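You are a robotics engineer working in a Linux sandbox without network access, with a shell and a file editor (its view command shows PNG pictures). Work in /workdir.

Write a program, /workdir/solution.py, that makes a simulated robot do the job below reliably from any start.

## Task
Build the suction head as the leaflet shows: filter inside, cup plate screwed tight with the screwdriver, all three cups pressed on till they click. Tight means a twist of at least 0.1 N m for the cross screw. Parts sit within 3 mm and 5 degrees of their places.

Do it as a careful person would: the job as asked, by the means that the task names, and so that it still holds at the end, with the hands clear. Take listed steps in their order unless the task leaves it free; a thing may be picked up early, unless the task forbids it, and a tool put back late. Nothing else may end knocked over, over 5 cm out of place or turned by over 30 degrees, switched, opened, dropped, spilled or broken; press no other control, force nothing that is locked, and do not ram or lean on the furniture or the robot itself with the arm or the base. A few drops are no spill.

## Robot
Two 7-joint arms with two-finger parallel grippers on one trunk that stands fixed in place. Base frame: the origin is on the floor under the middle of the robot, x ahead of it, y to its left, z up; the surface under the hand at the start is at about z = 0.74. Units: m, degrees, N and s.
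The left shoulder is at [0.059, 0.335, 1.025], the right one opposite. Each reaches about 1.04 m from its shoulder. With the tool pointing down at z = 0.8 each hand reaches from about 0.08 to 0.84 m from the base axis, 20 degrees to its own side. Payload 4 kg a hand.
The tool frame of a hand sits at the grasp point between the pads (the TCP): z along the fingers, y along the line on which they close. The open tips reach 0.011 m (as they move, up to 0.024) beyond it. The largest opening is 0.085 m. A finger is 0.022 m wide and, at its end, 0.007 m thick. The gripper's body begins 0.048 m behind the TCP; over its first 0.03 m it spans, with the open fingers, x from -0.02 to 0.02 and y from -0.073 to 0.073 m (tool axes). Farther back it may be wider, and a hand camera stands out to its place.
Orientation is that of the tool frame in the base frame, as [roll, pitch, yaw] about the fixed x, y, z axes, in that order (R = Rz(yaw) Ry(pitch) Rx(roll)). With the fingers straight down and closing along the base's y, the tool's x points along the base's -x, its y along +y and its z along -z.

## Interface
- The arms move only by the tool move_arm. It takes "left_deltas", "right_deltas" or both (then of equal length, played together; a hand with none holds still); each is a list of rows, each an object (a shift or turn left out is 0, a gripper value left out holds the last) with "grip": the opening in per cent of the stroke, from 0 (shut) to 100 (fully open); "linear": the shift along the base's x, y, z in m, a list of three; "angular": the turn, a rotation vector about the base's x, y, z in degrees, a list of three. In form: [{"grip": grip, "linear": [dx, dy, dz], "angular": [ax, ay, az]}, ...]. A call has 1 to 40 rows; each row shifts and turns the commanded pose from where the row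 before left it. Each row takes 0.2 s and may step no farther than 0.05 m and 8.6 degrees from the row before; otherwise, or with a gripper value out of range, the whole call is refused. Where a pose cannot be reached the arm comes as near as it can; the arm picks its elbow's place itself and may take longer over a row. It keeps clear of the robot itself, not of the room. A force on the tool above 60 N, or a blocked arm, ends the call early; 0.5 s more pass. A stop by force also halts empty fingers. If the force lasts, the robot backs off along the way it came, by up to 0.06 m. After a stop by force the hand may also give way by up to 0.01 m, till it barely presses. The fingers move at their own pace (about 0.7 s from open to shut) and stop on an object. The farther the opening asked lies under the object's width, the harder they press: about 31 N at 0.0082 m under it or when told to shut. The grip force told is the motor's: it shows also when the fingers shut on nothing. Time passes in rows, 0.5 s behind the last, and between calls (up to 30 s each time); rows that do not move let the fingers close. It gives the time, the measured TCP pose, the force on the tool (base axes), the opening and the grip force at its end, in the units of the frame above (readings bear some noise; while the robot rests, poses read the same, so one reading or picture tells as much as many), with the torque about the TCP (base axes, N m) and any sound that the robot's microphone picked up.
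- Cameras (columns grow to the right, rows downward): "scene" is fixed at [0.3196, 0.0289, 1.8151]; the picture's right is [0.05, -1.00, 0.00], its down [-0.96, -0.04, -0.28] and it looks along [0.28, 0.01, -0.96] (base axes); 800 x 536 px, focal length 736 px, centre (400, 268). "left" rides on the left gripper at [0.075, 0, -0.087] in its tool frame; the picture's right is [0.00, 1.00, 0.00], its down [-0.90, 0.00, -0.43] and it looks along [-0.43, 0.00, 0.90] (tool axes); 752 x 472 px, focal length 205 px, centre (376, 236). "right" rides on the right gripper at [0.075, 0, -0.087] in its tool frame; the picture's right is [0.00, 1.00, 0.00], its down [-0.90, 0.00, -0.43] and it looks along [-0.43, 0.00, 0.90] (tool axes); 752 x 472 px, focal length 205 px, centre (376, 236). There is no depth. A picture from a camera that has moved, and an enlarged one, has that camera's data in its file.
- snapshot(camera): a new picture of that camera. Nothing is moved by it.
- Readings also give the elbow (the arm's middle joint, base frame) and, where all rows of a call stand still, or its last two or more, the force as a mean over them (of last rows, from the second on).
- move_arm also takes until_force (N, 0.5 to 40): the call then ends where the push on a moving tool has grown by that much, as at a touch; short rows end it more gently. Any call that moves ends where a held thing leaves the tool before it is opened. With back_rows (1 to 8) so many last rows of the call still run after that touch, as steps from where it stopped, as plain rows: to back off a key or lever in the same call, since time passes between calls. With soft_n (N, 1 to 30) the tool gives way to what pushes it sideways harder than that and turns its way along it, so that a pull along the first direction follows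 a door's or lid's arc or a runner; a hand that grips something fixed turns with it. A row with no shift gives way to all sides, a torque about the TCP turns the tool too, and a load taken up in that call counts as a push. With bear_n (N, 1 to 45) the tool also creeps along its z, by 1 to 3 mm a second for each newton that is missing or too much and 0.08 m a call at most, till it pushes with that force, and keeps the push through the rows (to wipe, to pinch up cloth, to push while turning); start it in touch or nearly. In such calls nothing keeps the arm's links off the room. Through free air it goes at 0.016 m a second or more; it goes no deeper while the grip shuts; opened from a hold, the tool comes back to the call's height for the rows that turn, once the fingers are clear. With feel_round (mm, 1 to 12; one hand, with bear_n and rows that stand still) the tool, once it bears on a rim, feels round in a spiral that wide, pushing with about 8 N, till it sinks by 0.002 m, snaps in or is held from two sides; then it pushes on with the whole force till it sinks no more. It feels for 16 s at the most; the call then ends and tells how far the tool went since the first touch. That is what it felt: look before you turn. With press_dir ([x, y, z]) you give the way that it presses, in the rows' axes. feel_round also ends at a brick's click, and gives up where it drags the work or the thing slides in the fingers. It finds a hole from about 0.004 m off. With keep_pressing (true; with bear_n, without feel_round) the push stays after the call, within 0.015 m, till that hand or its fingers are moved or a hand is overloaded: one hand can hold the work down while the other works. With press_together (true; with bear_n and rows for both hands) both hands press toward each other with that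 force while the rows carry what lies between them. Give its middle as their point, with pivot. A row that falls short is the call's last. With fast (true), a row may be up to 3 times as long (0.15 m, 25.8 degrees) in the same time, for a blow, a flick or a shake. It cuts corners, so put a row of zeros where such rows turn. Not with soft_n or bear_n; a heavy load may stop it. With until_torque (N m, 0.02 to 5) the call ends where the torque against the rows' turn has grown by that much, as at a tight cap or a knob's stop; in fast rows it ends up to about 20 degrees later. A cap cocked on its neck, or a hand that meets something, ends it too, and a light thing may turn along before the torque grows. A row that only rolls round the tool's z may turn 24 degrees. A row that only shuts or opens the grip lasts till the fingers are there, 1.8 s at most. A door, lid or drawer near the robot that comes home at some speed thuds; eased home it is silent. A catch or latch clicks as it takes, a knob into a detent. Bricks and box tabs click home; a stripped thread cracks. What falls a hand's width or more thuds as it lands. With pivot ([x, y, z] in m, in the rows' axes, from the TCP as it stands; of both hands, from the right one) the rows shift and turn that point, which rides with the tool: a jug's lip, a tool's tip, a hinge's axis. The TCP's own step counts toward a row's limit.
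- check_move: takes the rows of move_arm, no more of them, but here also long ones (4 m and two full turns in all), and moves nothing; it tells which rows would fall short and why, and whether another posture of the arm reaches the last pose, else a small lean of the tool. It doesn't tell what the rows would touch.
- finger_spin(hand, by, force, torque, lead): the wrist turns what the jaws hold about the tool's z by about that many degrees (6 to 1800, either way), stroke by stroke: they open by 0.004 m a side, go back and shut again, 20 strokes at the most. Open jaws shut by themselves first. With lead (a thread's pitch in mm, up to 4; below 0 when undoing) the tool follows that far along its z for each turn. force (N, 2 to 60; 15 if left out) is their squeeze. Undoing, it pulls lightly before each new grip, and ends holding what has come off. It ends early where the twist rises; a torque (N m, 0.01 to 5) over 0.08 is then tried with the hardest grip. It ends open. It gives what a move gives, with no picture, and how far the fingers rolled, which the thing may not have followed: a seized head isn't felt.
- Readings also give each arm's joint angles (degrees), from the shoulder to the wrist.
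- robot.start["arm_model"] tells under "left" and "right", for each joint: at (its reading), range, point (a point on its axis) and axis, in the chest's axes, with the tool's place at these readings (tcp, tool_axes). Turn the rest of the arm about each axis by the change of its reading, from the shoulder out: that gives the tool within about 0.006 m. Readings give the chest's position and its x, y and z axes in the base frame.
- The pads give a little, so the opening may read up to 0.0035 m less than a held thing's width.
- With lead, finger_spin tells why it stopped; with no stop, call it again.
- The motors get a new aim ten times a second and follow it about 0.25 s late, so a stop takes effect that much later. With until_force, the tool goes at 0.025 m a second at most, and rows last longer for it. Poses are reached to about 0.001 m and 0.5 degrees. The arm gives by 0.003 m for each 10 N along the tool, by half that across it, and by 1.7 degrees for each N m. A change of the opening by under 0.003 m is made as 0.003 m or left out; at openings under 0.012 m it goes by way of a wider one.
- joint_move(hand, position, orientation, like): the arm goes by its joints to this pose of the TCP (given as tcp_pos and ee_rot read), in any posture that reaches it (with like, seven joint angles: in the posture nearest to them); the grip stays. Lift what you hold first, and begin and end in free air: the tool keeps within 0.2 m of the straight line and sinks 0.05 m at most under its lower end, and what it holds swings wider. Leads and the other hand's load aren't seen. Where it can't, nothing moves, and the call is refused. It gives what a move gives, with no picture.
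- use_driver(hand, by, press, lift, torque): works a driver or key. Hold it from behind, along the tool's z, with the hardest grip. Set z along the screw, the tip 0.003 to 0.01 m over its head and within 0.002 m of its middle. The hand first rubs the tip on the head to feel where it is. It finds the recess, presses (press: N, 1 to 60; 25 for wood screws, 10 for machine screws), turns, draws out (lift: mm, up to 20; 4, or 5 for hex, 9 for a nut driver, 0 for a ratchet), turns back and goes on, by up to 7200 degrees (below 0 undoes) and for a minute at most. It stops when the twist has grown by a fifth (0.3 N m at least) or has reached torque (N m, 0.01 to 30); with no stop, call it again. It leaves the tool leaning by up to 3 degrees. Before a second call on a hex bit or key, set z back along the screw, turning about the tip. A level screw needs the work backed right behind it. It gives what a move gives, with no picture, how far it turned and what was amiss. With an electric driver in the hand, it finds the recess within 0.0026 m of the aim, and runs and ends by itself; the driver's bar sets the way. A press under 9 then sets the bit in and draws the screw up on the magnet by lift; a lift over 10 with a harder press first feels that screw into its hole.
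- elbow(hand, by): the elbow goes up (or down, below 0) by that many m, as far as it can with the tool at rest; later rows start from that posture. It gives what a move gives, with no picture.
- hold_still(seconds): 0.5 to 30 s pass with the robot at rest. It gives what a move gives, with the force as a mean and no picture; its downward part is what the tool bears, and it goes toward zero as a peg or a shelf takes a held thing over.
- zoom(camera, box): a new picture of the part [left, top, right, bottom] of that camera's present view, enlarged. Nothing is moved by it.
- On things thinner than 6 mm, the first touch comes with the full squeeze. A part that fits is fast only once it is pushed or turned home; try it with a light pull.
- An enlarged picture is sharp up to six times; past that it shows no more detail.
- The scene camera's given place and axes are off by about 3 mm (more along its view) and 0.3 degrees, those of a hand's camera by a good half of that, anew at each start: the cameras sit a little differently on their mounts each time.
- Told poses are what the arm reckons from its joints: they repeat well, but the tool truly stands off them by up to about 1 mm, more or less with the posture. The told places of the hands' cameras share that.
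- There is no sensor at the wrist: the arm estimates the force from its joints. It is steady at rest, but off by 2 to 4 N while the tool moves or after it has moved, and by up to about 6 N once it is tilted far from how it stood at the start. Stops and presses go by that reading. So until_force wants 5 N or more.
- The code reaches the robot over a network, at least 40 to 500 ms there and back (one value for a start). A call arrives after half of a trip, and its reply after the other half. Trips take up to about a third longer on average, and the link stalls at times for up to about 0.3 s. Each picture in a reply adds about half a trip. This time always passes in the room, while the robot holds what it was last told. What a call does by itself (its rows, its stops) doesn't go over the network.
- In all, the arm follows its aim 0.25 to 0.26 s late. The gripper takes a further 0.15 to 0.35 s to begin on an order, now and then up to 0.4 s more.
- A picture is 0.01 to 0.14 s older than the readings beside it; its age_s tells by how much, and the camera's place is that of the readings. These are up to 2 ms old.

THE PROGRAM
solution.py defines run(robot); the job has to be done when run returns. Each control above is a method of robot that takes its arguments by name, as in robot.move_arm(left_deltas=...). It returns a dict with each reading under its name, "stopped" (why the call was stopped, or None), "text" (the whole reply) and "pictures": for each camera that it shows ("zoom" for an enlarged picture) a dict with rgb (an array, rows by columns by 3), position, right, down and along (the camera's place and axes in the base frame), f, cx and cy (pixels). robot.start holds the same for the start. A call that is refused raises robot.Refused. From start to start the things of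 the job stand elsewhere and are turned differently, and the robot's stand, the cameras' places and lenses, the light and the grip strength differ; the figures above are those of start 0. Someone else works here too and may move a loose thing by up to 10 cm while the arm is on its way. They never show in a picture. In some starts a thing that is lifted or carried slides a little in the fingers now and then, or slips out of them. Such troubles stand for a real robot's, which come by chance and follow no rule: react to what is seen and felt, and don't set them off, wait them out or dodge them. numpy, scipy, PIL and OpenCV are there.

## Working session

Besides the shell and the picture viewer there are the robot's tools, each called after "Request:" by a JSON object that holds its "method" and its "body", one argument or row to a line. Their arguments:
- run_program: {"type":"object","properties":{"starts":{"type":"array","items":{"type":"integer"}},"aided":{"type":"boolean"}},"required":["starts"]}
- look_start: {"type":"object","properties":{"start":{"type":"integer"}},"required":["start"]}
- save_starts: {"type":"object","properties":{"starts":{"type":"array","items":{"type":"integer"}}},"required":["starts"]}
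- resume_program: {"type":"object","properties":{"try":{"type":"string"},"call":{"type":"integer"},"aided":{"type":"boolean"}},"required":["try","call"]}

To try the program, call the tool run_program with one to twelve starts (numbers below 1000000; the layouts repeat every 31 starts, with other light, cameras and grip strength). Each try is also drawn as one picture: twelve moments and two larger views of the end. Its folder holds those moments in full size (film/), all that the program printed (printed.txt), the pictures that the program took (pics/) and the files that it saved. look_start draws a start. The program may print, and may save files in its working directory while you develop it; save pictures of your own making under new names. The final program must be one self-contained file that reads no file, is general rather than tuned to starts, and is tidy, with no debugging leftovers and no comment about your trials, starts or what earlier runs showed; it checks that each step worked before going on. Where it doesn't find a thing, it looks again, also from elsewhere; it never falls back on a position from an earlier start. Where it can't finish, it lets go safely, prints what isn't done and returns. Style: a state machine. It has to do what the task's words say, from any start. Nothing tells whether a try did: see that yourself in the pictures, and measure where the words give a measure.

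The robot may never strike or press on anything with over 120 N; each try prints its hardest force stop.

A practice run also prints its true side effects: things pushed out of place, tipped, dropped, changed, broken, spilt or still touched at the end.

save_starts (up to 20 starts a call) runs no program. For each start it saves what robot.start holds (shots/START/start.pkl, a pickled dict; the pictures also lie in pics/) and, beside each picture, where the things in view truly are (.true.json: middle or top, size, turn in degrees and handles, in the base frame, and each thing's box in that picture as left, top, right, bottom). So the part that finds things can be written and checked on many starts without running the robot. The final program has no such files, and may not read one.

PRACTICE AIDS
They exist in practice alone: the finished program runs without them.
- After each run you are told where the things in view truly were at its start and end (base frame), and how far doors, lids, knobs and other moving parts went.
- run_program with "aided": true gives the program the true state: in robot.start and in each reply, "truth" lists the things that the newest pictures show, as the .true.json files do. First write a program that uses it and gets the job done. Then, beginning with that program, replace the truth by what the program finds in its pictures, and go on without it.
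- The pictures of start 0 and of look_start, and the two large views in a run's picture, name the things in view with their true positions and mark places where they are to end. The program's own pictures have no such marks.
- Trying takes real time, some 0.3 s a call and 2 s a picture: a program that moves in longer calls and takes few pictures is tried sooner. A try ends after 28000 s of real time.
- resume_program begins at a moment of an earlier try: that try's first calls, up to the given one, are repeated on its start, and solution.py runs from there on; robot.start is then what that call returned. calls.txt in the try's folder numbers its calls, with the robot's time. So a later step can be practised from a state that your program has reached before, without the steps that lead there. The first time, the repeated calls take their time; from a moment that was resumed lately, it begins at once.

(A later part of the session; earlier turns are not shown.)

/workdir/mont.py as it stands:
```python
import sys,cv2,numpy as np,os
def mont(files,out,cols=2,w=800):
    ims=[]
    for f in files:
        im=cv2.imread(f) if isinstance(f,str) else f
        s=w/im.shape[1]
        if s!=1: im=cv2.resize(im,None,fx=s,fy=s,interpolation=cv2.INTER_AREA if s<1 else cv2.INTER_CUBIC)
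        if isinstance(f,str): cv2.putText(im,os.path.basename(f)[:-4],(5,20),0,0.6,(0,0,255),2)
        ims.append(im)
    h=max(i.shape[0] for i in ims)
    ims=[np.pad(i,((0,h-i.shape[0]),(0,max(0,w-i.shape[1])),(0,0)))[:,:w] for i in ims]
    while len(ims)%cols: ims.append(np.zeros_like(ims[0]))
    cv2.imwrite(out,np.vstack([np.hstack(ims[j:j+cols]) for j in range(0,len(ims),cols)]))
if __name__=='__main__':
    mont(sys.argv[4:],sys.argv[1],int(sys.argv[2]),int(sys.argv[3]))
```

```bash
cd /workdir && cat runs/025_start10/log.txt | cut -c1-200 | head -230
```

```text
[9 8s] calibrated left [-1.2451  0.1244 -0.1549] [-6.7, 21.0, -29.5, 125.6, 17.2, 37.2, 114.9]
[16 18s] calibrated right [-0.6073  1.3941 -1.0665] [-8.8, 21.5, -31.7, 125.4, 18.1, 37.6, 114.4]
[20 23s]   fit in find_fixtures q0.60 moved [0.4 0.1 0. ] [0. 0. 0.] to [0.6579 0.0416 0.815 ]
[24 30s]   fit in find_fixtures q0.61 moved [-7.  -0.2  0. ] [ 0.   0.  -0.1] to [0.6509 0.0414 0.815 ]
[28 39s]   fit in find_fixtures q0.66 moved [-8.2 -1.3  0. ] [ 0.   0.  -0.4] to [0.6497 0.0403 0.815 ]
[28 39s] housing [0.6503 0.0408 0.815 ] -0.24204478405076627 [-0.0076 -0.0007  0.    ]
[28 39s] STATE insert_filter
[31 45s]   fit in confirm q0.18 moved [3.8 0.2 0. ] [0. 0. 0.] to [0.6541 0.0411 0.791 ]
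[33 45s]   see(scene) cup q0.73 at [ 0.6495 -0.3139  0.758 ] tilt 0 | off [-1.5 -1.9  0. ] tilt 0 yaw 115.0
[34 45s]   see(scene) cup q0.73 at [ 0.6026 -0.0366  0.758 ] tilt 0 | off [-0.4  0.4  0. ] tilt 0 yaw -30.0
[35 45s]   see(scene) cup q0.75 at [ 0.7094 -0.0735  0.758 ] tilt 0 | off [ 0.4 -0.5  0. ] tilt 0 yaw 133.0
[36 45s]   see(scene) filter q0.74 at [0.6548 0.1269 0.759 ] tilt 0 | off [1.8 0.9 0. ] tilt 0 yaw -38.0
[37 45s]   see(scene) plate q0.75 at [0.5795 0.2764 0.755 ] tilt 0 yaw 20.0 | off [1.5 3.4 0. ] tilt 0 yaw 20.0
[38 45s]   see(scene) screwdriver q0.58 at [ 0.4648 -0.0882  0.7548] tilt 87
[48 45s]   see(scene) screw q0.43 at [ 0.7874 -0.2394  0.7443] tilt 78 | off [ 1.4 -2.4  0.3] tilt 78 yaw -36.0
[49 45s]   see(scene) screw q0.52 at [ 0.7727 -0.17    0.7443] tilt 78 | off [ 1.7 -2.   0.3] tilt 78 yaw 13.0
[54 61s]   see(hand) filter q0.64 at [0.6542 0.1273 0.759 ] tilt 0 | off [1.2 1.3 0. ] tilt 0 yaw -38.0
[54 61s]  grasp filter left [0.6542 0.1273 0.7899] yaw 90 lean 0@-180 open 0.048 cost 0.0
[67 81s]   closed 0.0315 off [ 0.7 -0.2  0.6] q [8.1, 60.0, -24.9, 61.1, 23.8, 63.6, 57.7]
[72 87s]   load filter q0.69 at [0.6511 0.0413 0.8537] tilt 0 | off [ 1.1  2.3 -1.3] tilt 0 yaw -38.0 moved [-0.2 -0.3  1.1] [-0.2 -0.1  1.3] open 0.0315
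[72 87s]   fit in bring q0.78 moved [0.5 0.9 0. ] [0. 0. 0.] to [0.6508 0.0418 0.791 ]
[72 87s]  set_in [0.6504 0.0413 0.8426] yaw 91 lean 0@112 q [17.8, 58.5, -25.1, 44.5, 21.3, 80.2, 54.7]
[78 99s]    poke False [-0.5 -0.1 -1.3] [1.3, 0.6, 3.2]
[81 104s] STATE insert_filter
[84 108s]   fit in confirm q0.70 moved [-0.3 -0.6  0. ] [0. 0. 0.] to [0.65   0.0402 0.791 ]
[84 108s] STATE clear_round_housing
[85 108s] STATE seat_plate
[92 118s]   see(hand) plate q0.78 at [0.578  0.2754 0.755 ] tilt 0 yaw 20.2 | off [0.  2.4 0. ] tilt 0 yaw 20.0
[92 118s]  grasp plate left [0.573  0.289  0.7737] yaw 135 lean 0@-180 open 0.058 cost 0.3
[105 138s]   closed 0.0416 off [-0.1  0.2 -0.3] q [0.4, 46.7, -6.5, 91.2, 6.9, 42.7, 35.0]
[108 144s]    stop: stopped in row 15 (left hand): the held thing left the tool; the commanded pose is now the measured one
[108 144s] !! seat_plate: the plate slipped out of the left hand
[109 146s] STATE seat_plate
[114 149s]   see(scene) plate q0.75 at [0.5743 0.1633 0.755 ] tilt 0 yaw -39.0 | off [1.3 2.3 0. ] tilt 0 yaw -39.0
[119 159s]   see(hand) plate q0.74 at [0.5742 0.1633 0.755 ] tilt 0 yaw -38.9 | off [1.2 2.3 0. ] tilt 0 yaw -39.0
[119 159s]  grasp plate left [0.5833 0.1746 0.7737] yaw 90 lean 0@-180 open 0.058 cost 0.0
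[131 178s]   closed 0.0416 off [ 0.  -0.   0.2] q [7.9, 50.6, -15.4, 83.9, 16.5, 48.0, 60.9]
[136 185s]   load plate q0.59 at [0.6346 0.04   0.8659] tilt 1 yaw -89.7 | off [1.6 1.  0.9] tilt 1 yaw -90.0 moved [ 1.3 -0.2 -0.9] [ 0.1  0.5 -0.2] open 0.0416
[136 185s]  set_in [0.6512 0.0418 0.848 ] yaw 39 lean 0@-149 q [16.7, 58.8, -28.0, 45.3, 23.6, 79.9, 104.5]
[142 196s]    poke True [0.3 0.  0.9] [1.2, -0.9, -1.2]
[145 200s] STATE seat_plate
[148 205s]   fit in confirm q0.73 moved [0.2 0.3 0. ] [0. 0. 0.] to [0.6505 0.0412 0.815 ]
[148 205s] STATE stand_screw
[149 205s]   fit in confirm q0.44 moved [-3.6 -0.9  0. ] [0. 0. 0.] to [0.6469 0.075  0.815 ]
[149 205s]   fit in confirm q0.43 moved [-3.7 -0.6  0. ] [0. 0. 0.] to [0.6464 0.0052 0.815 ]
[155 214s]   see(hand) screw q0.52 at [ 0.7708 -0.1668  0.7443] tilt 78 | off [-0.2  1.2  0.3] tilt 78 yaw 13.0
[155 214s]  grasp screw right [ 0.7671 -0.1645  0.7658] yaw 164 lean 10@164 open 0.022 cost 4.8
[170 238s]   closed 0.0112 off [ 0.2 -1.1  0.7] q [21.0, 67.8, 18.7, 44.4, -14.2, 61.1, -24.5]
[177 257s]  put down [0.4323 0.0763 0.8158] yaw -20 lean 10@-21
[190 262s]   see(scene) screw q0.52 at [0.4281 0.0827 0.7443] tilt 78 | off [-0.9  2.7  0.3] tilt 78 yaw -162.0
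[194 272s]   see(hand) screw q0.45 at [0.4291 0.0805 0.7443] tilt 78 | off [0.1 0.5 0.3] tilt 78 yaw -162.0
[194 272s]  grasp screw right [0.4405 0.0726 0.765 ] yaw 145 lean 0@-180 open 0.018 cost 4.7
[204 289s]   closed 0.0104 off [-0.2  0.   0.1] q [63.8, 53.7, 31.5, 83.7, -32.4, 51.8, -57.1]
[209 301s]   load screw q0.26 at [0.6505 0.006  0.8473] tilt 5 | off [0.5 1.  4.3] tilt 1 yaw -90.0 moved [ 4.5  0.  -0. ] [-0.   5.3  0.1] open 0.0104
[209 301s] !! stand_screw: the screw sits askew in the fingers
[216 318s]  put down [0.4403 0.085  0.8153] yaw -150 lean 5@29
[216 318s] STATE stand_screw
[219 323s]   fit in confirm q0.44 moved [-3.5 -0.9  0. ] [0. 0. 0.] to [0.6469 0.075  0.815 ]
[219 323s]   fit in confirm q0.43 moved [-3.7 -0.6  0. ] [0. 0. 0.] to [0.6464 0.0053 0.815 ]
[230 323s]   see(scene) screw q0.54 at [0.4248 0.0798 0.7443] tilt 78 | off [-1.2  2.8  0.3] tilt 78 yaw -98.0
[234 334s]   see(hand) screw q0.42 at [0.427  0.078  0.7443] tilt 78 | off [1.  1.  0.3] tilt 78 yaw -98.0
[234 334s]  grasp screw right [0.4402 0.0826 0.765 ] yaw -161 lean 0@-180 open 0.018 cost 4.7
[243 350s]   closed 0.0108 off [-0.1 -0.2  0.3] q [59.5, 52.8, 22.4, 81.5, -23.3, 50.4, -10.7]
[248 360s]   load screw q0.44 at [0.6516 0.0043 0.8392] tilt 6 | off [ 0.6 -0.7 -0.8] tilt 6 yaw -90.0 moved [-2.3  0.2  0.1] [-0.8 -0.4 -6.1] open 0.0108
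[248 360s]   fit in bring q0.63 moved [-0.5 -1.3  0. ] [0. 0. 0.] to [0.6497 0.0045 0.817 ]
[248 360s]  set_in [ 0.6462 -0.0124  0.846 ] yaw -111 lean 78@-104 q [-29.2, 84.6, -60.9, 90.7, -51.4, 22.6, 141.1]
[254 369s]    poke False [ 0.4  0.5 -3.2] [1.7, 1.5, 0.4]
[257 375s] STATE stand_screw
[260 379s]   fit in confirm q0.44 moved [-3.6 -0.9  0. ] [0. 0. 0.] to [0.6469 0.075  0.815 ]
[260 379s]   fit in confirm q0.50 moved [ 0.1 -0.3  0. ] [0. 0. 0.] to [0.6503 0.0055 0.815 ]
[266 387s]   see(hand) screw q0.47 at [ 0.7847 -0.2357  0.7443] tilt 78 | off [-1.3  1.3  0.3] tilt 78 yaw -36.0
[271 396s]   see(hand) screw q0.57 at [ 0.7857 -0.2359  0.7443] tilt 78 | off [-0.3  1.1  0.3] tilt 78 yaw -36.0
[276 405s]   see(hand) screw q0.46 at [ 0.7849 -0.2359  0.7443] tilt 78 | off [-1.1  1.1  0.3] tilt 78 yaw -36.0
[281 414s]   see(hand) screw q0.56 at [ 0.7855 -0.2357  0.7443] tilt 78 | off [-0.5  1.3  0.3] tilt 78 yaw -36.0
[281 414s] !! stand_screw: the screw looks different from each side
[282 417s] STATE stand_screw
[285 421s]   fit in confirm q0.44 moved [-3.5 -0.9  0. ] [0. 0. 0.] to [0.6469 0.0749 0.815 ]
[285 421s]   fit in confirm q0.50 moved [ 0.1 -0.3  0. ] [0. 0. 0.] to [0.6503 0.0056 0.815 ]
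[291 430s]   see(hand) screw q0.44 at [ 0.7846 -0.2357  0.7443] tilt 78 | off [-1.4  1.3  0.3] tilt 78 yaw -36.0
[296 439s]   see(hand) screw q0.56 at [ 0.7856 -0.2356  0.7443] tilt 78 | off [-0.4  1.4  0.3] tilt 78 yaw -36.0
[301 448s]   see(hand) screw q0.45 at [ 0.7849 -0.2358  0.7443] tilt 78 | off [-1.1  1.2  0.3] tilt 78 yaw -36.0
[306 457s]   see(hand) screw q0.57 at [ 0.7857 -0.2356  0.7443] tilt 78 | off [-0.3  1.4  0.3] tilt 78 yaw -36.0
[306 457s] !! stand_screw: the screw looks different from each side
[307 460s] STATE stand_screw
[310 464s]   fit in confirm q0.44 moved [-3.5 -0.9  0. ] [0. 0. 0.] to [0.6469 0.075  0.815 ]
[310 464s]   fit in confirm q0.50 moved [ 0.2 -0.3  0. ] [0. 0. 0.] to [0.6503 0.0055 0.815 ]
[316 472s]   see(hand) screw q0.46 at [ 0.7845 -0.236   0.7443] tilt 78 | off [-1.5  1.   0.3] tilt 78 yaw -36.0
[321 481s]   see(hand) screw q0.56 at [ 0.7856 -0.236   0.7443] tilt 78 | off [-0.4  1.   0.3] tilt 78 yaw -36.0
[326 490s]   see(hand) screw q0.45 at [ 0.7849 -0.2357  0.7443] tilt 78 | off [-1.1  1.3  0.3] tilt 78 yaw -36.0
[331 500s]   see(hand) screw q0.56 at [ 0.7855 -0.2359  0.7443] tilt 78 | off [-0.5  1.1  0.3] tilt 78 yaw -36.0
[331 500s] !! stand_screw: the screw looks different from each side
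[332 502s] STATE stand_screw
[335 507s]   fit in confirm q0.44 moved [-3.5 -0.9  0. ] [0. 0. 0.] to [0.6469 0.075  0.815 ]
[335 507s]   fit in confirm q0.50 moved [ 0.1 -0.3  0. ] [0. 0. 0.] to [0.6503 0.0055 0.815 ]
[341 515s]   see(hand) screw q0.45 at [ 0.7851 -0.2357  0.7443] tilt 78 | off [-0.9  1.3  0.3] tilt 78 yaw -36.0
[346 524s]   see(hand) screw q0.58 at [ 0.7855 -0.2358  0.7443] tilt 78 | off [-0.5  1.2  0.3] tilt 78 yaw -36.0
[351 533s]   see(hand) screw q0.45 at [ 0.7848 -0.236   0.7443] tilt 78 | off [-1.2  1.   0.3] tilt 78 yaw -36.0
[356 542s]   see(hand) screw q0.58 at [ 0.7859 -0.2358  0.7443] tilt 78 | off [-0.1  1.2  0.3] tilt 78 yaw -36.0
[356 542s] !! stand_screw: the screw looks different from each side
[357 545s] STATE stand_screw
[360 549s]   fit in confirm q0.44 moved [-3.5 -0.9  0. ] [0. 0. 0.] to [0.6469 0.075  0.815 ]
[360 549s]   fit in confirm q0.50 moved [ 0.2 -0.3  0. ] [0. 0. 0.] to [0.6503 0.0055 0.815 ]
[366 557s]   see(hand) screw q0.45 at [ 0.7848 -0.2358  0.7443] tilt 78 | off [-1.2  1.2  0.3] tilt 78 yaw -36.0
[371 566s]   see(hand) screw q0.56 at [ 0.7859 -0.236   0.7443] tilt 78 | off [-0.1  1.   0.3] tilt 78 yaw -36.0
[376 575s]   see(hand) screw q0.45 at [ 0.7848 -0.2357  0.7443] tilt 78 | off [-1.2  1.3  0.3] tilt 78 yaw -36.0
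[381 584s]   see(hand) screw q0.56 at [ 0.7854 -0.2358  0.7443] tilt 78 | off [-0.6  1.2  0.3] tilt 78 yaw -36.0
[381 584s] !! stand_screw: the screw looks different from each side
[382 586s] STATE stand_screw
[385 590s]   fit in confirm q0.44 moved [-3.5 -0.9  0. ] [0. 0. 0.] to [0.6469 0.075  0.815 ]
[385 590s]   fit in confirm q0.50 moved [ 0.1 -0.3  0. ] [0. 0. 0.] to [0.6503 0.0055 0.815 ]
[391 599s]   see(hand) screw q0.45 at [ 0.7848 -0.2354  0.7443] tilt 78 | off [-1.2  1.6  0.3] tilt 78 yaw -36.0
[396 608s]   see(hand) screw q0.57 at [ 0.7855 -0.2356  0.7443] tilt 78 | off [-0.5  1.4  0.3] tilt 78 yaw -36.0
[401 617s]   see(hand) screw q0.46 at [ 0.7848 -0.236   0.7443] tilt 78 | off [-1.2  1.   0.3] tilt 78 yaw -36.0
[406 626s]   see(hand) screw q0.57 at [ 0.7852 -0.2355  0.7443] tilt 78 | off [-0.8  1.5  0.3] tilt 78 yaw -36.0
[406 626s] !! stand_screw: the screw looks different from each side
[407 629s] STATE stand_screw
[410 633s]   fit in confirm q0.44 moved [-3.6 -0.9  0. ] [0. 0. 0.] to [0.6469 0.075  0.815 ]
[410 633s]   fit in confirm q0.50 moved [ 0.2 -0.3  0. ] [0. 0. 0.] to [0.6503 0.0055 0.815 ]
[415 640s]   see(hand) screw q0.53 at [ 0.7864 -0.2372  0.7443] tilt 78 | off [ 0.4 -0.2  0.3] tilt 78 yaw -36.0
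[420 649s]   see(hand) screw q0.46 at [ 0.7848 -0.2357  0.7443] tilt 78 | off [-1.2  1.3  0.3] tilt 78 yaw -36.0
[425 658s]   see(hand) screw q0.56 at [ 0.7857 -0.2358  0.7443] tilt 78 | off [-0.3  1.2  0.3] tilt 78 yaw -36.0
[430 667s]   see(hand) screw q0.45 at [ 0.7847 -0.2357  0.7443] tilt 78 | off [-1.3  1.3  0.3] tilt 78 yaw -36.0
[430 667s] !! stand_screw: the screw looks different from each side
[431 669s] STATE stand_screw
[434 674s]   fit in confirm q0.44 moved [-3.5 -0.9  0. ] [0. 0. 0.] to [0.6469 0.075  0.815 ]
[434 674s]   fit in confirm q0.50 moved [ 0.2 -0.3  0. ] [0. 0. 0.] to [0.6503 0.0055 0.815 ]
[440 682s]   see(hand) screw q0.56 at [ 0.7854 -0.2358  0.7443] tilt 78 | off [-0.6  1.2  0.3] tilt 78 yaw -36.0
[445 691s]   see(hand) screw q0.45 at [ 0.7848 -0.2358  0.7443] tilt 78 | off [-1.2  1.2  0.3] tilt 78 yaw -36.0
[450 700s]   see(hand) screw q0.57 at [ 0.7857 -0.2356  0.7443] tilt 78 | off [-0.3  1.4  0.3] tilt 78 yaw -36.0
[455 710s]   see(hand) screw q0.46 at [ 0.7849 -0.236   0.7443] tilt 78 | off [-1.1  1.   0.3] tilt 78 yaw -36.0
[455 710s] !! stand_screw: the screw looks different from each side
[456 712s] STATE stand_screw
[459 717s]   fit in confirm q0.44 moved [-3.5 -0.9  0. ] [0. 0. 0.] to [0.6469 0.075  0.815 ]
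[459 717s]   fit in confirm q0.50 moved [ 0.2 -0.3  0. ] [0. 0. 0.] to [0.6503 0.0055 0.815 ]
[465 725s]   see(hand) screw q0.56 at [ 0.7855 -0.2358  0.7443] tilt 78 | off [-0.5  1.2  0.3] tilt 78 yaw -36.0
[470 734s]   see(hand) screw q0.46 at [ 0.7848 -0.2357  0.7443] tilt 78 | off [-1.2  1.3  0.3] tilt 78 yaw -36.0
[475 744s]   see(hand) screw q0.56 at [ 0.7857 -0.2359  0.7443] tilt 78 | off [-0.3  1.1  0.3] tilt 78 yaw -36.0
[480 753s]   see(hand) screw q0.45 at [ 0.7857 -0.2366  0.7443] tilt 78 | off [-0.3  0.4  0.3] tilt 78 yaw -36.0
[480 753s] !! stand_screw: the screw looks different from each side
[481 756s] STATE stand_screw
[484 760s]   fit in confirm q0.44 moved [-3.5 -0.9  0. ] [0. 0. 0.] to [0.6469 0.075  0.815 ]
[484 760s]   fit in confirm q0.50 moved [ 0.1 -0.3  0. ] [0. 0. 0.] to [0.6503 0.0055 0.815 ]
[490 768s]   see(hand) screw q0.54 at [ 0.7865 -0.2367  0.7443] tilt 78 | off [0.5 0.3 0.3] tilt 78 yaw -36.0
[495 777s]   see(hand) screw q0.46 at [ 0.7848 -0.2357  0.7443] tilt 78 | off [-1.2  1.3  0.3] tilt 78 yaw -36.0
[500 786s]   see(hand) screw q0.56 at [ 0.7856 -0.2359  0.7443] tilt 78 | off [-0.4  1.1  0.3] tilt 78 yaw -36.0
[505 795s]   see(hand) screw q0.46 at [ 0.7848 -0.2358  0.7443] tilt 78 | off [-1.2  1.2  0.3] tilt 78 yaw -36.0
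[505 795s] !! stand_screw: the screw looks different from each side
[506 798s] STATE stand_screw
[509 802s]   fit in confirm q0.44 moved [-3.5 -0.9  0. ] [0. 0. 0.] to [0.6469 0.075  0.815 ]
[509 802s]   fit in confirm q0.50 moved [ 0.2 -0.3  0. ] [0. 0. 0.] to [0.6503 0.0056 0.815 ]
[515 810s]   see(hand) screw q0.56 at [ 0.7853 -0.2357  0.7443] tilt 78 | off [-0.7  1.3  0.3] tilt 78 yaw -36.0
[519 821s]   see(hand) screw q0.52 at [ 0.7871 -0.2365  0.7443] tilt 78 | off [1.1 0.5 0.3] tilt 78 yaw -36.0
[519 821s]  grasp screw right [ 0.7851 -0.2383  0.7659] yaw 71 lean 20@-109 open 0.022 cost 4.5
[535 847s]   closed 0.0104 off [0.3 0.1 1.6] q [9.9, 72.3, 36.7, 41.5, -57.2, 73.1, -89.0]
[538 857s]    stop: stopped in row 36 (right hand): the held thing left the tool; the commanded pose is now the measured one
[538 857s]  put down [0.4999 0.0211 0.8167] yaw -100 lean 14@138
[538 857s] !! stand_screw: the screw slipped out of the right hand
[539 859s] STATE stand_screw
[542 863s]   fit in confirm q0.44 moved [-3.6 -0.8  0. ] [0. 0. 0.] to [0.6469 0.075  0.815 ]
[542 863s]   fit in confirm q0.50 moved [ 0.2 -0.3  0. ] [0. 0. 0.] to [0.6503 0.0055 0.815 ]
[553 863s]   see(scene) screw q0.53 at [ 0.5787 -0.1277  0.7443] tilt 78 | off [-0.3 -0.7  0.3] tilt 78 yaw 68.0
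[558 875s]   see(hand) screw q0.47 at [ 0.5773 -0.1255  0.7443] tilt 78 | off [-1.7  1.5  0.3] tilt 78 yaw 68.0
[558 875s]  grasp screw left [ 0.5905 -0.13    0.765 ] yaw 161 lean 0@-180 open 0.018 cost 5.8
[569 893s]   closed 0.0108 off [ 0.3  0.5 -0.1] q [43.7, 71.5, 11.6, 34.2, -11.3, 75.0, -18.3]
[574 904s]   load screw q0.26 at [0.6507 0.0746 0.841 ] tilt 5 | off [-0.3  0.6 -3. ] tilt 1 yaw 8.0 moved [-1.2  1.1  0.2] [0.1 2.5 4.1] open 0.0108
[574 904s] !! stand_screw: the screw sits askew in the fingers
[581 920s]  put down [0.4452 0.0738 0.8148] yaw 154 lean 3@-19
[581 920s] STATE stand_screw
[584 924s]   fit in confirm q0.43 moved [-3.5 -0.9  0. ] [0. 0. 0.] to [0.6469 0.075  0.815 ]
[584 924s]   fit in confirm q0.50 moved [ 0.2 -0.3  0. ] [0. 0. 0.] to [0.6503 0.0055 0.815 ]
[595 924s]   see(scene) screw q0.53 at [0.4327 0.0818 0.7443] tilt 78 | off [-0.3  2.8  0.3] tilt 78 yaw 63.0
[599 934s]   see(hand) screw q0.45 at [0.4315 0.0809 0.7443] tilt 78 | off [-1.5  1.9  0.3] tilt 78 yaw 63.0
[599 934s]  grasp screw left [0.4466 0.0742 0.7658] yaw 156 lean 10@-24 open 0.018 cost 8.1
[614 957s]   closed 0.0104 off [0.5 0.2 1.5] q [41.8, 47.9, 15.6, 92.0, -16.1, 52.3, 4.9]
[619 967s]   load screw q0.50 at [0.6508 0.0754 0.843 ] tilt 4 | off [-0.2  1.4 -1. ] tilt 1 yaw -2.0 moved [1.3 0.1 0.2] [0.  2.9 2.3] open 0.0104
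[619 967s]   fit in bring q0.62 moved [-0.5  1.7  0. ] [0. 0. 0.] to [0.65   0.0775 0.817 ]
[619 967s]  set_in [0.6458 0.0944 0.8467] yaw 107 lean 65@105 q [-25.5, 64.5, -36.1, 91.5, -63.0, 40.3, 139.1]
[625 977s]    poke False [-0.2  0.1 -1.7] [-1.6, 2.6, -0.7]
[628 982s] STATE stand_screw
[631 986s]   fit in confirm q0.45 moved [0.6 0.4 0. ] [0. 0. 0.] to [0.6511 0.0762 0.815 ]
[631 986s]   fit in confirm q0.50 moved [ 0.1 -0.3  0. ] [0. 0. 0.] to [0.6503 0.0055 0.815 ]
[631 986s] STATE take_driver
[637 993s]   see(hand) screwdriver q0.57 at [ 0.4679 -0.087   0.7548] tilt 87 | off [ 0.9  1.  -0.2] tilt 0 yaw -110.0
[637 993s]  grasp screwdriver right [ 0.4623 -0.102   0.7708] yaw -110 lean 0@-180 open 0.022 cost 1.5
[650 1013s]   closed 0.0065 off [0.4 0.7 0.6] q [43.2, 43.2, 21.1, 103.2, -23.8, 38.2, 61.0]
[658 1026s]   fit in hand_over q0.48 moved [-0.7  3.4 -1.6] [ 0.4 -0.3  0.3] to [0.4192 0.0209 0.8814]
[668 1044s] STATE tighten
[674 1056s]   fit in drive q0.41 moved [-0.2 -0.8  0. ] [0. 0. 0.] to [0.6502 0.075  0.815 ]
[681 1067s]   bit [  9.1  -0.5 157.4] q [0.47, 0.29, 0.26, 0.34, 0.54, 0.35] lean 1 [31.0, 53.2, 20.9, 29.4, -16.7, 97.7, -120.2]
[684 1075s]    touch [-0.6 -1.  -2.5]
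[686 1083s]    twist 270 8.2 None [ 0.7 -0.7 -4.2] [-1.3, -0.5, 8.8] j7 138.7
[695 1106s]   bit [  4.1  -0.2 155.8] q [0.0, 0.0, 0.75, 0.63, 0.12, 0.11] lean 0 [27.7, 53.5, 13.1, 28.4, -13.4, 97.3, -121.3]
[699 1115s]    touch [-0.4 -0.2 -3.6]
[701 1124s]    twist 270 8.2 None [ 0.3 -0.6 -4.3] [-3.6, 1.9, 10.2] j7 137.6
[709 1145s]   bit [  3.8  -0.4 156.3] q [0.76, 0.76, 0.67, 0.67, 0.0, 0.0] lean 0 [27.5, 54.0, 8.3, 27.1, -7.6, 98.0, -123.0]
[712 1153s]    touch [-0.2 -0.9 -4.7]
[714 1161s]    twist 270 8.2 None [ 0.5 -0.8 -5.7] [-2.4, 2.2, 10.3] j7 136.4
[722 1182s]   bit [  3.8   0.  156.1] q [0.75, 0.64, 0.67, 0.66, 0.8, 0.79] lean 0 [25.7, 54.6, 0.7, 25.9, -1.7, 98.7, -125.2]
[726 1191s]    touch [-0.1 -0.5 -5.1]
[728 1199s]    twist 270 8.2 None [ 0.3 -0.4 -6. ] [-3.1, -0.2, 10.2] j7 135.0
[736 1220s]   bit [ -2.7  -0.9 155.8] q [0.7, 0.0, 0.69, 0.62, 0.12, 0.1] lean 0 [24.7, 54.6, -2.9, 26.1, 1.1, 98.5, -125.6]
[739 1228s]    touch [-0.4 -1.4 -5.9]
[741 1236s]    twist 270 8.2 None [ 1.2 -0.9 -6.7] [-2.1, 0.8, 9.0] j7 134.5
[749 1257s]   bit [ -1.5  -0.6 156. ] q [0.75, 0.74, 0.59, 0.41, 0.0, 0.77] lean 1 [24.2, 54.4, -10.4, 27.0, 9.6, 98.4, -128.2]
[752 1266s]    touch [-0.9 -0.2 -6.7]
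[754 1274s]    twist 270 8.2 None [ 0.  -0.9 -7.7] [-2.3, 0.4, 9.5] j7 132.8
[762 1295s]   bit [ -2.9  -0.5 156. ] q [0.75, 0.75, 0.7, 0.45, 0.0, 0.0] lean 1 [23.1, 54.5, -15.0, 27.5, 13.1, 98.1, -129.1]
[766 1305s]    touch [-0.1 -1.2 -7.5]
[769 1326s]    twist 270 3.0 None [ 1.  -1.1 -8.2] [-1.3, 1.3, 10.6] j7 131.1
[777 1346s]   bit [ -2.7  -0.5 156.1] q [0.75, 0.6, 0.57, 0.57, 0.0, 0.0] lean 1 [22.6, 54.9, -18.1, 26.9, 16.0, 98.6, -130.3]
[780 1355s]    touch [-0.3 -1.5 -8.3]
[783 1377s]    twist 270 3.0 None [ 1.  -0.9 -9.2] [-1.3, -1.6, 8.6] j7 131.0
[791 1398s]   bit [ -2.6  -0.4 155.8] q [0.76, 0.76, 0.62, 0.62, 0.0, 0.77] lean 1 [21.5, 55.0, -22.4, 27.5, 19.2, 98.4, -131.0]
[795 1408s]    touch [-0.1 -1.1 -8.7]
[796 1412s]    stop: stopped in row 13 (left hand): the torque grew by the amount asked; the commanded pose is now the measured one
[796 1412s]    twist 270 3.0 35.21536826721872 [-0.8 -0.9 -8.9] [0.3, -0.1, 0.8] j7 -97.1
[797 1416s]    stop: stopped in row 8 (left hand): the torque grew by the amount asked; the commanded pose is now the measured one
[797 1416s]    twist 18 2.0 14.00319791211878 [-0.8 -0.6 -8.9] [-0.5, -1.5, 1.2] j7 -83.9
[798 1418s] STATE tighten
[802 1424s]   fit in drive q0.71 moved [-0.3 -1.3  0. ] [0. 0. 0.] to [0.6498 0.0045 0.815 ]
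[808 1433s]   bit [ -2.8  -0.5 155.9] q [0.76, 0.76, 0.63, 0.42, 0.0, 0.0] lean 2 [21.0, 53.3, -21.5, 31.1, 18.0, 95.7, -125.8]
[811 1442s]    touch [-0.2 -1.6 -2. ]
[813 1450s]    twist 270 8.2 None [ 1.4 -0.6 -3.8] [-0.8, 1.5, 8.5] j7 137.5
[821 1470s]   bit [ -2.8  -0.1 156.1] q [0.77, 0.66, 0.62, 0.39, 0.82, 0.7] lean 2 [22.3, 52.7, -16.1, 31.4, 13.8, 95.3, -124.2]
[825 1480s]    touch [ 0.4 -1.2 -3.9]
[827 1488s]    twist 270 8.2 None [ 1.5 -0.5 -4.7] [-1.9, 1.8, 8.7] j7 137.4
[835 1508s]   bit [ -2.6  -0.5 156. ] q [0.76, 0.54, 0.61, 0.44, 0.81, 0.0] lean 2 [23.0, 52.4, -12.9, 31.6, 11.1, 95.0, -123.6]
[839 1518s]    touch [-0.2 -1.1 -4.5]
[841 1527s]    twist 270 8.2 None [ 0.6 -1.  -5.3] [-0.8, 0.8, 7.8] j7 138.0
[849 1547s]   bit [ -2.9  -0.7 156.2] q [0.75, 0.75, 0.62, 0.39, 0.0, 0.0] lean 2 [23.2, 52.5, -12.2, 31.3, 10.6, 95.2, -123.1]
```

```bash
cd /workdir && ls runs/025_start8/ runs/025_start8/pics | head -30; head -20 runs/025_start8/log.txt; grep -h calibrated runs/02*/log.txt | cut -c1-100; cat dev/sheet.py dev/lib.py
```

```text
runs/025_start8/:
calls.txt
dbg
film
film.png
log.txt
moves.txt
pics
printed.txt
solution.py
states

runs/025_start8/pics:
000_left.json
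000_left.png
000_right.json
000_right.png
000_scene.json
000_scene.png
001_left.json
001_left.png
002_right.json
002_right.png
003_scene.json
003_scene.png
009_zoom.json
009_zoom.png
010_zoom.json
010_zoom.png
018_zoom.json
[9 7s] calibrated left [ 0.2109 -0.8571 -1.4592] [-8.1, 21.3, -31.0, 125.4, 17.8, 37.6, 114.6]
[16 18s] calibrated right [0. 0. 0.] [-7.8, 21.3, -31.2, 125.6, 18.4, 37.5, 113.9]
[16 18s] !! get_ready: the right camera does not show the fingers
[22 25s] calibrated left [ 0.347  -0.51   -1.5339] [-8.2, 21.1, -31.2, 125.7, 18.0, 37.2, 114.2]
[29 36s] calibrated right [0. 0. 0.] [-8.7, 21.4, -31.7, 125.5, 18.1, 37.4, 114.4]
[29 36s] !! get_ready: the right camera does not show the fingers
[35 42s] calibrated left [ 0.227  -0.9199 -1.5651] [-7.9, 21.2, -30.8, 125.6, 17.7, 37.3, 114.4]
[42 52s] calibrated right [0. 0. 0.] [-8.8, 21.4, -32.0, 125.8, 18.5, 37.1, 114.0]
[42 52s] !! get_ready: the right camera does not show the fingers
[48 59s] calibrated left [ 0.5151 -0.791  -1.6244] [-8.1, 21.2, -31.0, 125.5, 17.8, 37.4, 114.8]
[55 69s] calibrated right [0. 0. 0.] [-9.1, 21.5, -32.3, 125.5, 18.6, 37.5, 113.5]
[55 69s] !! get_ready: the right camera does not show the fingers
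[61 76s] calibrated left [ 0.2635 -0.6819 -1.5931] [-8.1, 21.1, -31.0, 125.7, 17.8, 37.3, 114.5]
[68 86s] calibrated right [0. 0. 0.] [-7.9, 21.3, -30.7, 125.4, 17.5, 37.5, 114.7]
[68 86s] !! get_ready: the right camera does not show the fingers
[74 93s] calibrated left [ 0.2635 -0.6819 -1.5931] [-7.7, 21.3, -30.6, 125.5, 17.7, 37.4, 114.4]
[74 93s] !! get_ready: the left camera does not show the fingers
[80 99s] calibrated left [ 0.2902 -0.8629 -1.2435] [-8.1, 21.4, -31.3, 125.5, 18.2, 37.5, 113.9]
[87 109s] calibrated right [0. 0. 0.] [-9.5, 21.6, -33.0, 125.5, 19.3, 37.7, 112.7]
[87 109s] !! get_ready: the right camera does not show the fingers
[9 6s] calibrated left [-2.4746 -0.8901  2.0074] [-7.9, 21.3, -31.1, 125.5, 18.1, 37.4, 114.1]
[16 16s] calibrated right [-0.1643 -0.9933  1.637 ] [-8.3, 21.3, -31.3, 125.5, 18.0, 37.4, 114.5]
[9 19s] calibrated left [-0.1353 -1.0339 -0.9423] [-8.9, 21.5, -32.1, 125.5, 18.4, 37.6, 113.8]
[16 30s] calibrated right [-0.0522 -1.0717 -0.8874] [-7.5, 21.2, -30.3, 125.5, 17.4, 37.4, 114.8]
[9 7s] calibrated left [-0.0196 -0.606   0.1517] [-8.3, 21.2, -31.0, 125.6, 17.5, 37.2, 115.1]
[16 17s] calibrated right [ 0.6632 -1.0384 -2.1238] [-8.5, 21.5, -31.6, 125.3, 18.2, 37.8, 114.2]
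[9 7s] calibrated left [-3.8122 -0.9768  3.8859] [-7.8, 21.1, -30.8, 125.6, 17.7, 37.2, 114.6]
[16 17s] calibrated right [ 0.0948  0.6488 -0.6123] [-8.1, 21.3, -31.2, 125.6, 18.2, 37.4, 114.1]
[9 6s] calibrated left [-2.5704 -0.9124  1.7933] [-7.9, 21.3, -30.9, 125.4, 17.8, 37.6, 114.6]
[16 16s] calibrated right [-0.3023 -0.9191  1.5001] [-8.3, 21.3, -31.0, 125.4, 17.6, 37.4, 115.2]
[9 8s] calibrated left [-1.2451  0.1244 -0.1549] [-6.7, 21.0, -29.5, 125.6, 17.2, 37.2, 114.9]
[16 18s] calibrated right [-0.6073  1.3941 -1.0665] [-8.8, 21.5, -31.7, 125.4, 18.1, 37.6, 114.4]
[9 7s] calibrated left [-3.355  -1.1562  4.0018] [-7.8, 21.2, -30.8, 125.6, 17.7, 37.3, 114.7]
[16 17s] calibrated right [ 0.3717  0.3961 -0.5717] [-8.5, 21.3, -31.6, 125.5, 18.2, 37.4, 114.2]
[9 7s] calibrated left [ 0.2109 -0.8571 -1.4592] [-8.1, 21.3, -31.0, 125.4, 17.8, 37.6, 114.6]
[16 18s] calibrated right [0. 0. 0.] [-7.8, 21.3, -31.2, 125.6, 18.4, 37.5, 113.9]
[22 25s] calibrated left [ 0.347  -0.51   -1.5339] [-8.2, 21.1, -31.2, 125.7, 18.0, 37.2, 114.2]
[29 36s] calibrated right [0. 0. 0.] [-8.7, 21.4, -31.7, 125.5, 18.1, 37.4, 114.4]
[35 42s] calibrated left [ 0.227  -0.9199 -1.5651] [-7.9, 21.2, -30.8, 125.6, 17.7, 37.3, 114.4]
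[42 52s] calibrated right [0. 0. 0.] [-8.8, 21.4, -32.0, 125.8, 18.5, 37.1, 114.0]
[48 59s] calibrated left [ 0.5151 -0.791  -1.6244] [-8.1, 21.2, -31.0, 125.5, 17.8, 37.4, 114.8]
[55 69s] calibrated right [0. 0. 0.] [-9.1, 21.5, -32.3, 125.5, 18.6, 37.5, 113.5]
[61 76s] calibrated left [ 0.2635 -0.6819 -1.5931] [-8.1, 21.1, -31.0, 125.7, 17.8, 37.3, 114.5]
[68 86s] calibrated right [0. 0. 0.] [-7.9, 21.3, -30.7, 125.4, 17.5, 37.5, 114.7]
[74 93s] calibrated left [ 0.2635 -0.6819 -1.5931] [-7.7, 21.3, -30.6, 125.5, 17.7, 37.4, 114.4]
[80 99s] calibrated left [ 0.2902 -0.8629 -1.2435] [-8.1, 21.4, -31.3, 125.5, 18.2, 37.5, 113.9]
[87 109s] calibrated right [0. 0. 0.] [-9.5, 21.6, -33.0, 125.5, 19.3, 37.7, 112.7]
[93 116s] calibrated left [ 0.2471 -0.6974 -1.4338] [-6.4, 20.9, -29.0, 125.6, 16.8, 37.1, 115.3]
[100 127s] calibrated right [0. 0. 0.] [-7.9, 21.4, -31.0, 125.4, 18.0, 37.6, 114.2]
[106 133s] calibrated left [ 0.0423 -0.6554 -1.5722] [-7.3, 21.1, -30.1, 125.5, 17.5, 37.3, 114.7]
[113 144s] calibrated right [0. 0. 0.] [-8.3, 21.4, -31.6, 125.5, 18.5, 37.6, 113.7]
[119 151s] calibrated left [ 0.5523 -0.618  -1.3722] [-7.8, 21.2, -30.8, 125.6, 17.8, 37.3, 114.4]
[126 161s] calibrated right [0. 0. 0.] [-9.0, 21.4, -32.1, 125.5, 18.4, 37.6, 114.1]
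[132 167s] calibrated left [ 0.4751 -0.8678 -1.6344] [-8.1, 21.2, -31.2, 125.6, 18.1, 37.4, 114.0]
[139 178s] calibrated right [0. 0. 0.] [-9.3, 21.4, -32.4, 125.7, 18.5, 37.4, 114.0]
[145 185s] calibrated left [ 0.4172 -0.6379 -1.8709] [-8.1, 21.2, -30.9, 125.7, 17.8, 37.1, 114.5]
[152 195s] calibrated right [0. 0. 0.] [-8.0, 21.2, -30.7, 125.6, 17.7, 37.3, 114.8]
[158 201s] calibrated left [ 0.3059 -0.9599 -1.3905] [-8.0, 21.2, -30.9, 125.6, 17.9, 37.3, 114.3]
[165 212s] calibrated right [0. 0. 0.] [-8.3, 21.2, -31.4, 125.7, 18.1, 37.3, 114.4]
[171 218s] calibrated left [ 0.3579 -0.7146 -1.3952] [-7.7, 21.1, -30.7, 125.6, 17.6, 37.4, 114.6]
[178 228s] calibrated right [0. 0. 0.] [-8.7, 21.3, -31.8, 125.6, 18.3, 37.4, 114.1]
[184 235s] calibrated left [ 0.4809 -0.9286 -1.5813] [-8.1, 21.3, -31.0, 125.6, 17.8, 37.3, 114.6]
[191 245s] calibrated right [0. 0. 0.] [-8.8, 21.5, -32.1, 125.5, 18.7, 37.6, 113.3]
[197 252s] calibrated left [ 0.3406 -0.7737 -1.3231] [-8.1, 21.2, -31.2, 125.6, 18.1, 37.4, 114.1]
[204 262s] calibrated right [0. 0. 0.] [-7.9, 21.1, -30.7, 125.6, 17.7, 37.3, 114.8]
import sys,glob,cv2
sys.path.insert(0,'/workdir')
from mont import mont
# sheet.py cols width glob...
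files=[f for g in sys.argv[3:] for f in sorted(glob.glob('/workdir/runs/'+g))]
ims=[]
for f in files:
    im=cv2.imread(f); cv2.putText(im,f.split('/')[3],(5,im.shape[0]-10),0,0.7,(0,255,0),2); ims.append(im)
mont(ims,'/workdir/v/a.png',int(sys.argv[1]),int(sys.argv[2])); print(len(ims))
import glob,pickle,sys,time,json,os
sys.path.insert(0,'/workdir')
from mont import mont
for _f in sorted(glob.glob('/workdir/src/*.py')): exec(compile(open(_f).read(),_f,'exec'))
np.set_printoptions(precision=4,suppress=True,linewidth=200)
def logs():
    for f in sorted(glob.glob('/workdir/runs/0[12]*/log.pkl'),key=lambda f:int(f.split('start')[1].split('/')[0])):
        yield int(f.split('start')[1].split('/')[0]),pickle.load(open(f,'rb'))
def whites(log):
    w={}
    for l in log:
        if l['tag']=='fingers': w[l['cam']]=np.median(l['pic']['rgb'][:250,250:500].reshape(-1,3),0)
        if l['tag']=='tile' and 'scene' not in w: w['scene']=np.median(l['pic']['rgb'].reshape(-1,3),0)
    return w
def draw(view,items,ctr=None,half=None,k=1):
    im=np.clip(view.rgb*150,0,255).astype(np.uint8)[...,::-1].copy()
    off=np.zeros(2)
    if ctr is not None:
        c=view.project(ctr); h=int(half*view.scale(ctr)); off=np.round(c)-h
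        im=cv2.warpAffine(im,np.array([[1,0,-off[0]],[0,1,-off[1]]],float),(2*h,2*h)); k=k/(2*h)
    if k!=1: im=cv2.resize(im,None,fx=k,fy=k,interpolation=cv2.INTER_CUBIC)
    for solids in items:
        p,n=view.outline(solids,count=90)
        for u in (view.project(p)-off+0.5)*k-0.5: cv2.circle(im,(int(u[0]*8),int(u[1]*8)),5,(0,0,255),-1,cv2.LINE_AA,3)
    return im
```

```bash
cd /workdir && ls runs/025_start8/pics | sed -n 12,24p; python3 - <<'E'
import cv2,sys
from mont import mont
fs=['runs/025_start8/pics/010_zoom.png','runs/025_start8/pics/019_zoom.png','runs/025_start8/pics/018_zoom.png','runs/025_start3/pics/010_zoom.png','runs/025_start0/pics/010_zoom.png','runs/025_start10/pics/010_zoom.png']
mont([cv2.imread(f) for f in fs if cv2.imread(f) is not None],'v/a.png',3,620)
E
```

```text
003_scene.png
009_zoom.json
009_zoom.png
010_zoom.json
010_zoom.png
018_zoom.json
018_zoom.png
019_zoom.json
019_zoom.png
025_zoom.json
025_zoom.png
026_zoom.json
026_zoom.png
```

View /workdir/v/a.png

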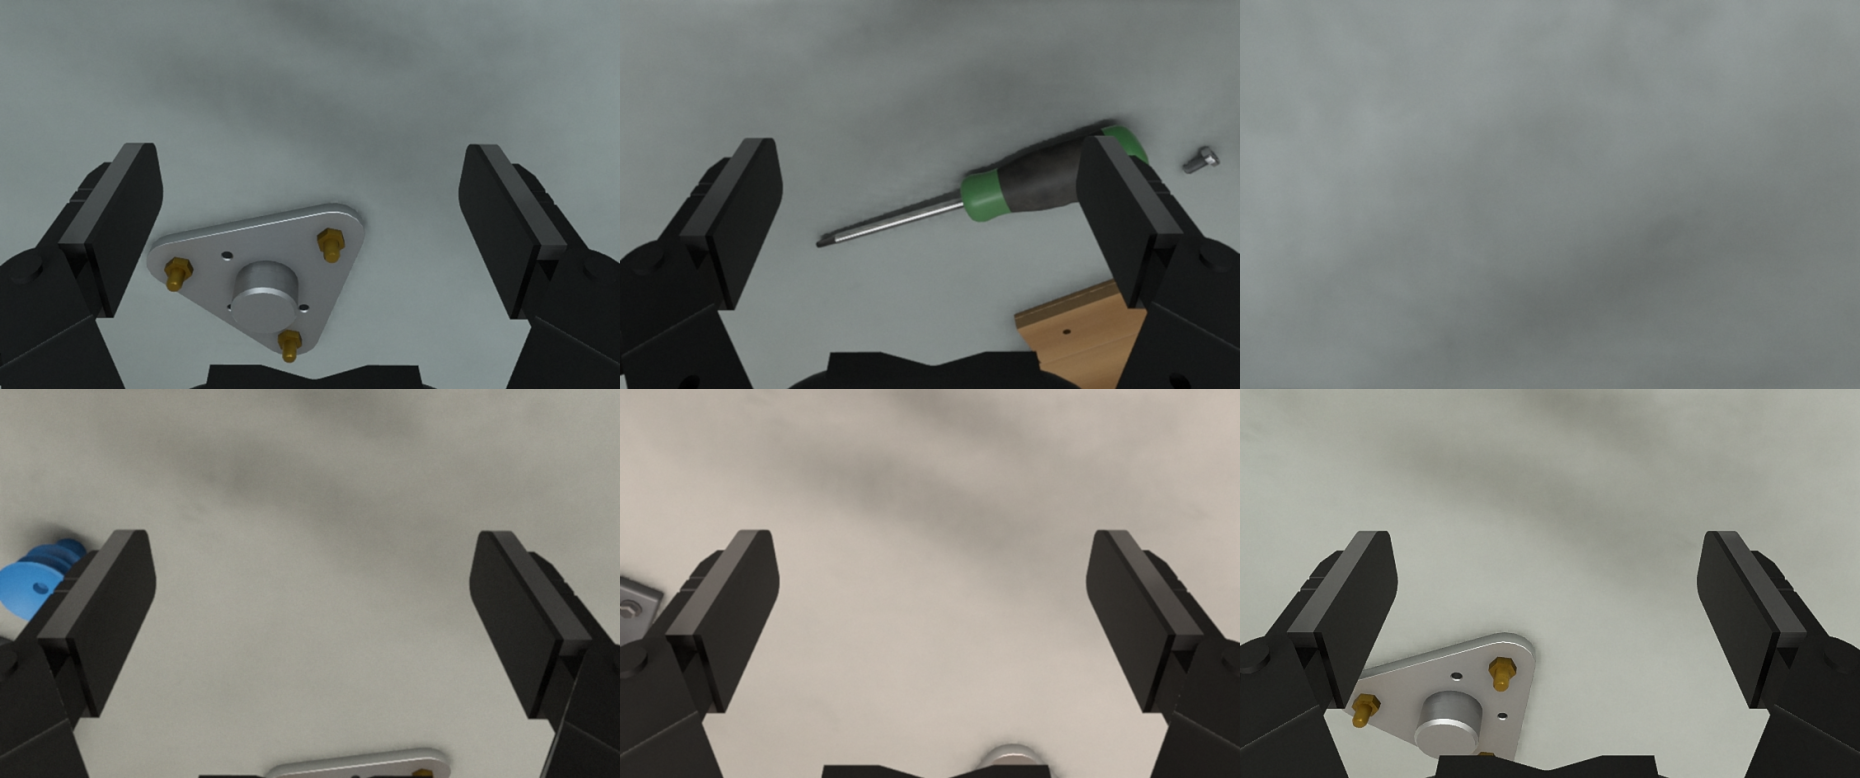

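```bash
cd /workdir && ls runs/02*/dbg/*load_screw*.jpg | wc -l; grep -h "load screw" runs/02*/log.txt | cut -c1-190; python3 dev/sheet.py 4 470 '02*/dbg/*load_screw*.jpg'
```

```text
18
[189 260s]   load screw q0.51 at [0.6001 0.1238 0.8424] tilt 3 | off [-0.9  0.8 -1.6] tilt 1 yaw 121.0 moved [-0.4  0.1  0.1] [0.6 1.7 1.8] open 0.0104
[297 414s]   load screw q0.40 at [0.5972 0.0542 0.8412] tilt 8 | off [-0.8  0.2 -0.8] tilt 7 yaw 152.0 moved [-1.  -0.9  0.1] [-0.8 -2.  -7.4] open 0.0109
[223 330s]   load screw q0.46 at [0.6499 0.1728 0.8421] tilt 5 | off [-0.1  0.8  0.1] tilt 2 yaw 82.0 moved [ 0.4  0.9 -0.1] [-0.   4.3  2.2] open 0.0103
[299 444s]   load screw q0.31 at [0.6503 0.106  0.8418] tilt 1 | off [-0.7 -1.  -3.2] tilt 2 yaw -120.0 moved [-0.5 -0.5  0.1] [ 0.5 -0.5 -0.5] open 0.0103
[195 270s]   load screw q0.31 at [0.5976 0.0021 0.8398] tilt 4 | off [-2.4 -2.9 -1.2] tilt 5 yaw -136.0 moved [-2.5 -0.3  0. ] [ 0.1 -4.1 -0.9] open 0.0106
[451 612s]   load screw q0.52 at [0.601  0.0755 0.8416] tilt 6 | off [-1.   0.5 -0.4] tilt 3 yaw -121.0 moved [-1.6  0.8  0. ] [0.7 2.4 5.5] open 0.0109
[191 261s]   load screw q0.47 at [0.6513 0.1749 0.843 ] tilt 2 | off [ 0.3  0.9 -1. ] tilt 1 yaw 120.0 moved [0.2 0.  0. ] [-0.1  1.8  0.5] open 0.0106
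[332 470s]   load screw q0.46 at [0.6491 0.1044 0.8421] tilt 5 | off [ 0.1 -0.6  1.1] tilt 2 yaw -82.0 moved [-0.7 -0.1 -0. ] [ 0.4  2.3 -4.3] open 0.0109
[304 345s]   load screw q0.47 at [0.5997 0.1247 0.8411] tilt 1 | off [-0.3  0.7 -2.9] tilt 1 yaw 120.0 moved [-0.5 -0.2  0.1] [-0.1  0.3 -1.2] open 0.0104
[209 301s]   load screw q0.26 at [0.6505 0.006  0.8473] tilt 5 | off [0.5 1.  4.3] tilt 1 yaw -90.0 moved [ 4.5  0.  -0. ] [-0.   5.3  0.1] open 0.0104
[248 360s]   load screw q0.44 at [0.6516 0.0043 0.8392] tilt 6 | off [ 0.6 -0.7 -0.8] tilt 6 yaw -90.0 moved [-2.3  0.2  0.1] [-0.8 -0.4 -6.1] open 0.0108
[574 904s]   load screw q0.26 at [0.6507 0.0746 0.841 ] tilt 5 | off [-0.3  0.6 -3. ] tilt 1 yaw 8.0 moved [-1.2  1.1  0.2] [0.1 2.5 4.1] open 0.0108
[619 967s]   load screw q0.50 at [0.6508 0.0754 0.843 ] tilt 4 | off [-0.2  1.4 -1. ] tilt 1 yaw -2.0 moved [1.3 0.1 0.2] [0.  2.9 2.3] open 0.0104
[324 441s]   load screw q0.43 at [0.6502 0.1749 0.8419] tilt 3 | off [ 0.2  0.9 -0.1] tilt 1 yaw 119.0 moved [0.2 0.  0.1] [0.5 2.9 0.1] open 0.0106
[427 605s]   load screw q0.50 at [0.6488 0.1044 0.8407] tilt 5 | off [ 0.8 -0.6  0.7] tilt 3 yaw -90.0 moved [-0.9 -0.3  0.1] [-1.5  2.9 -4.4] open 0.0109
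18
```

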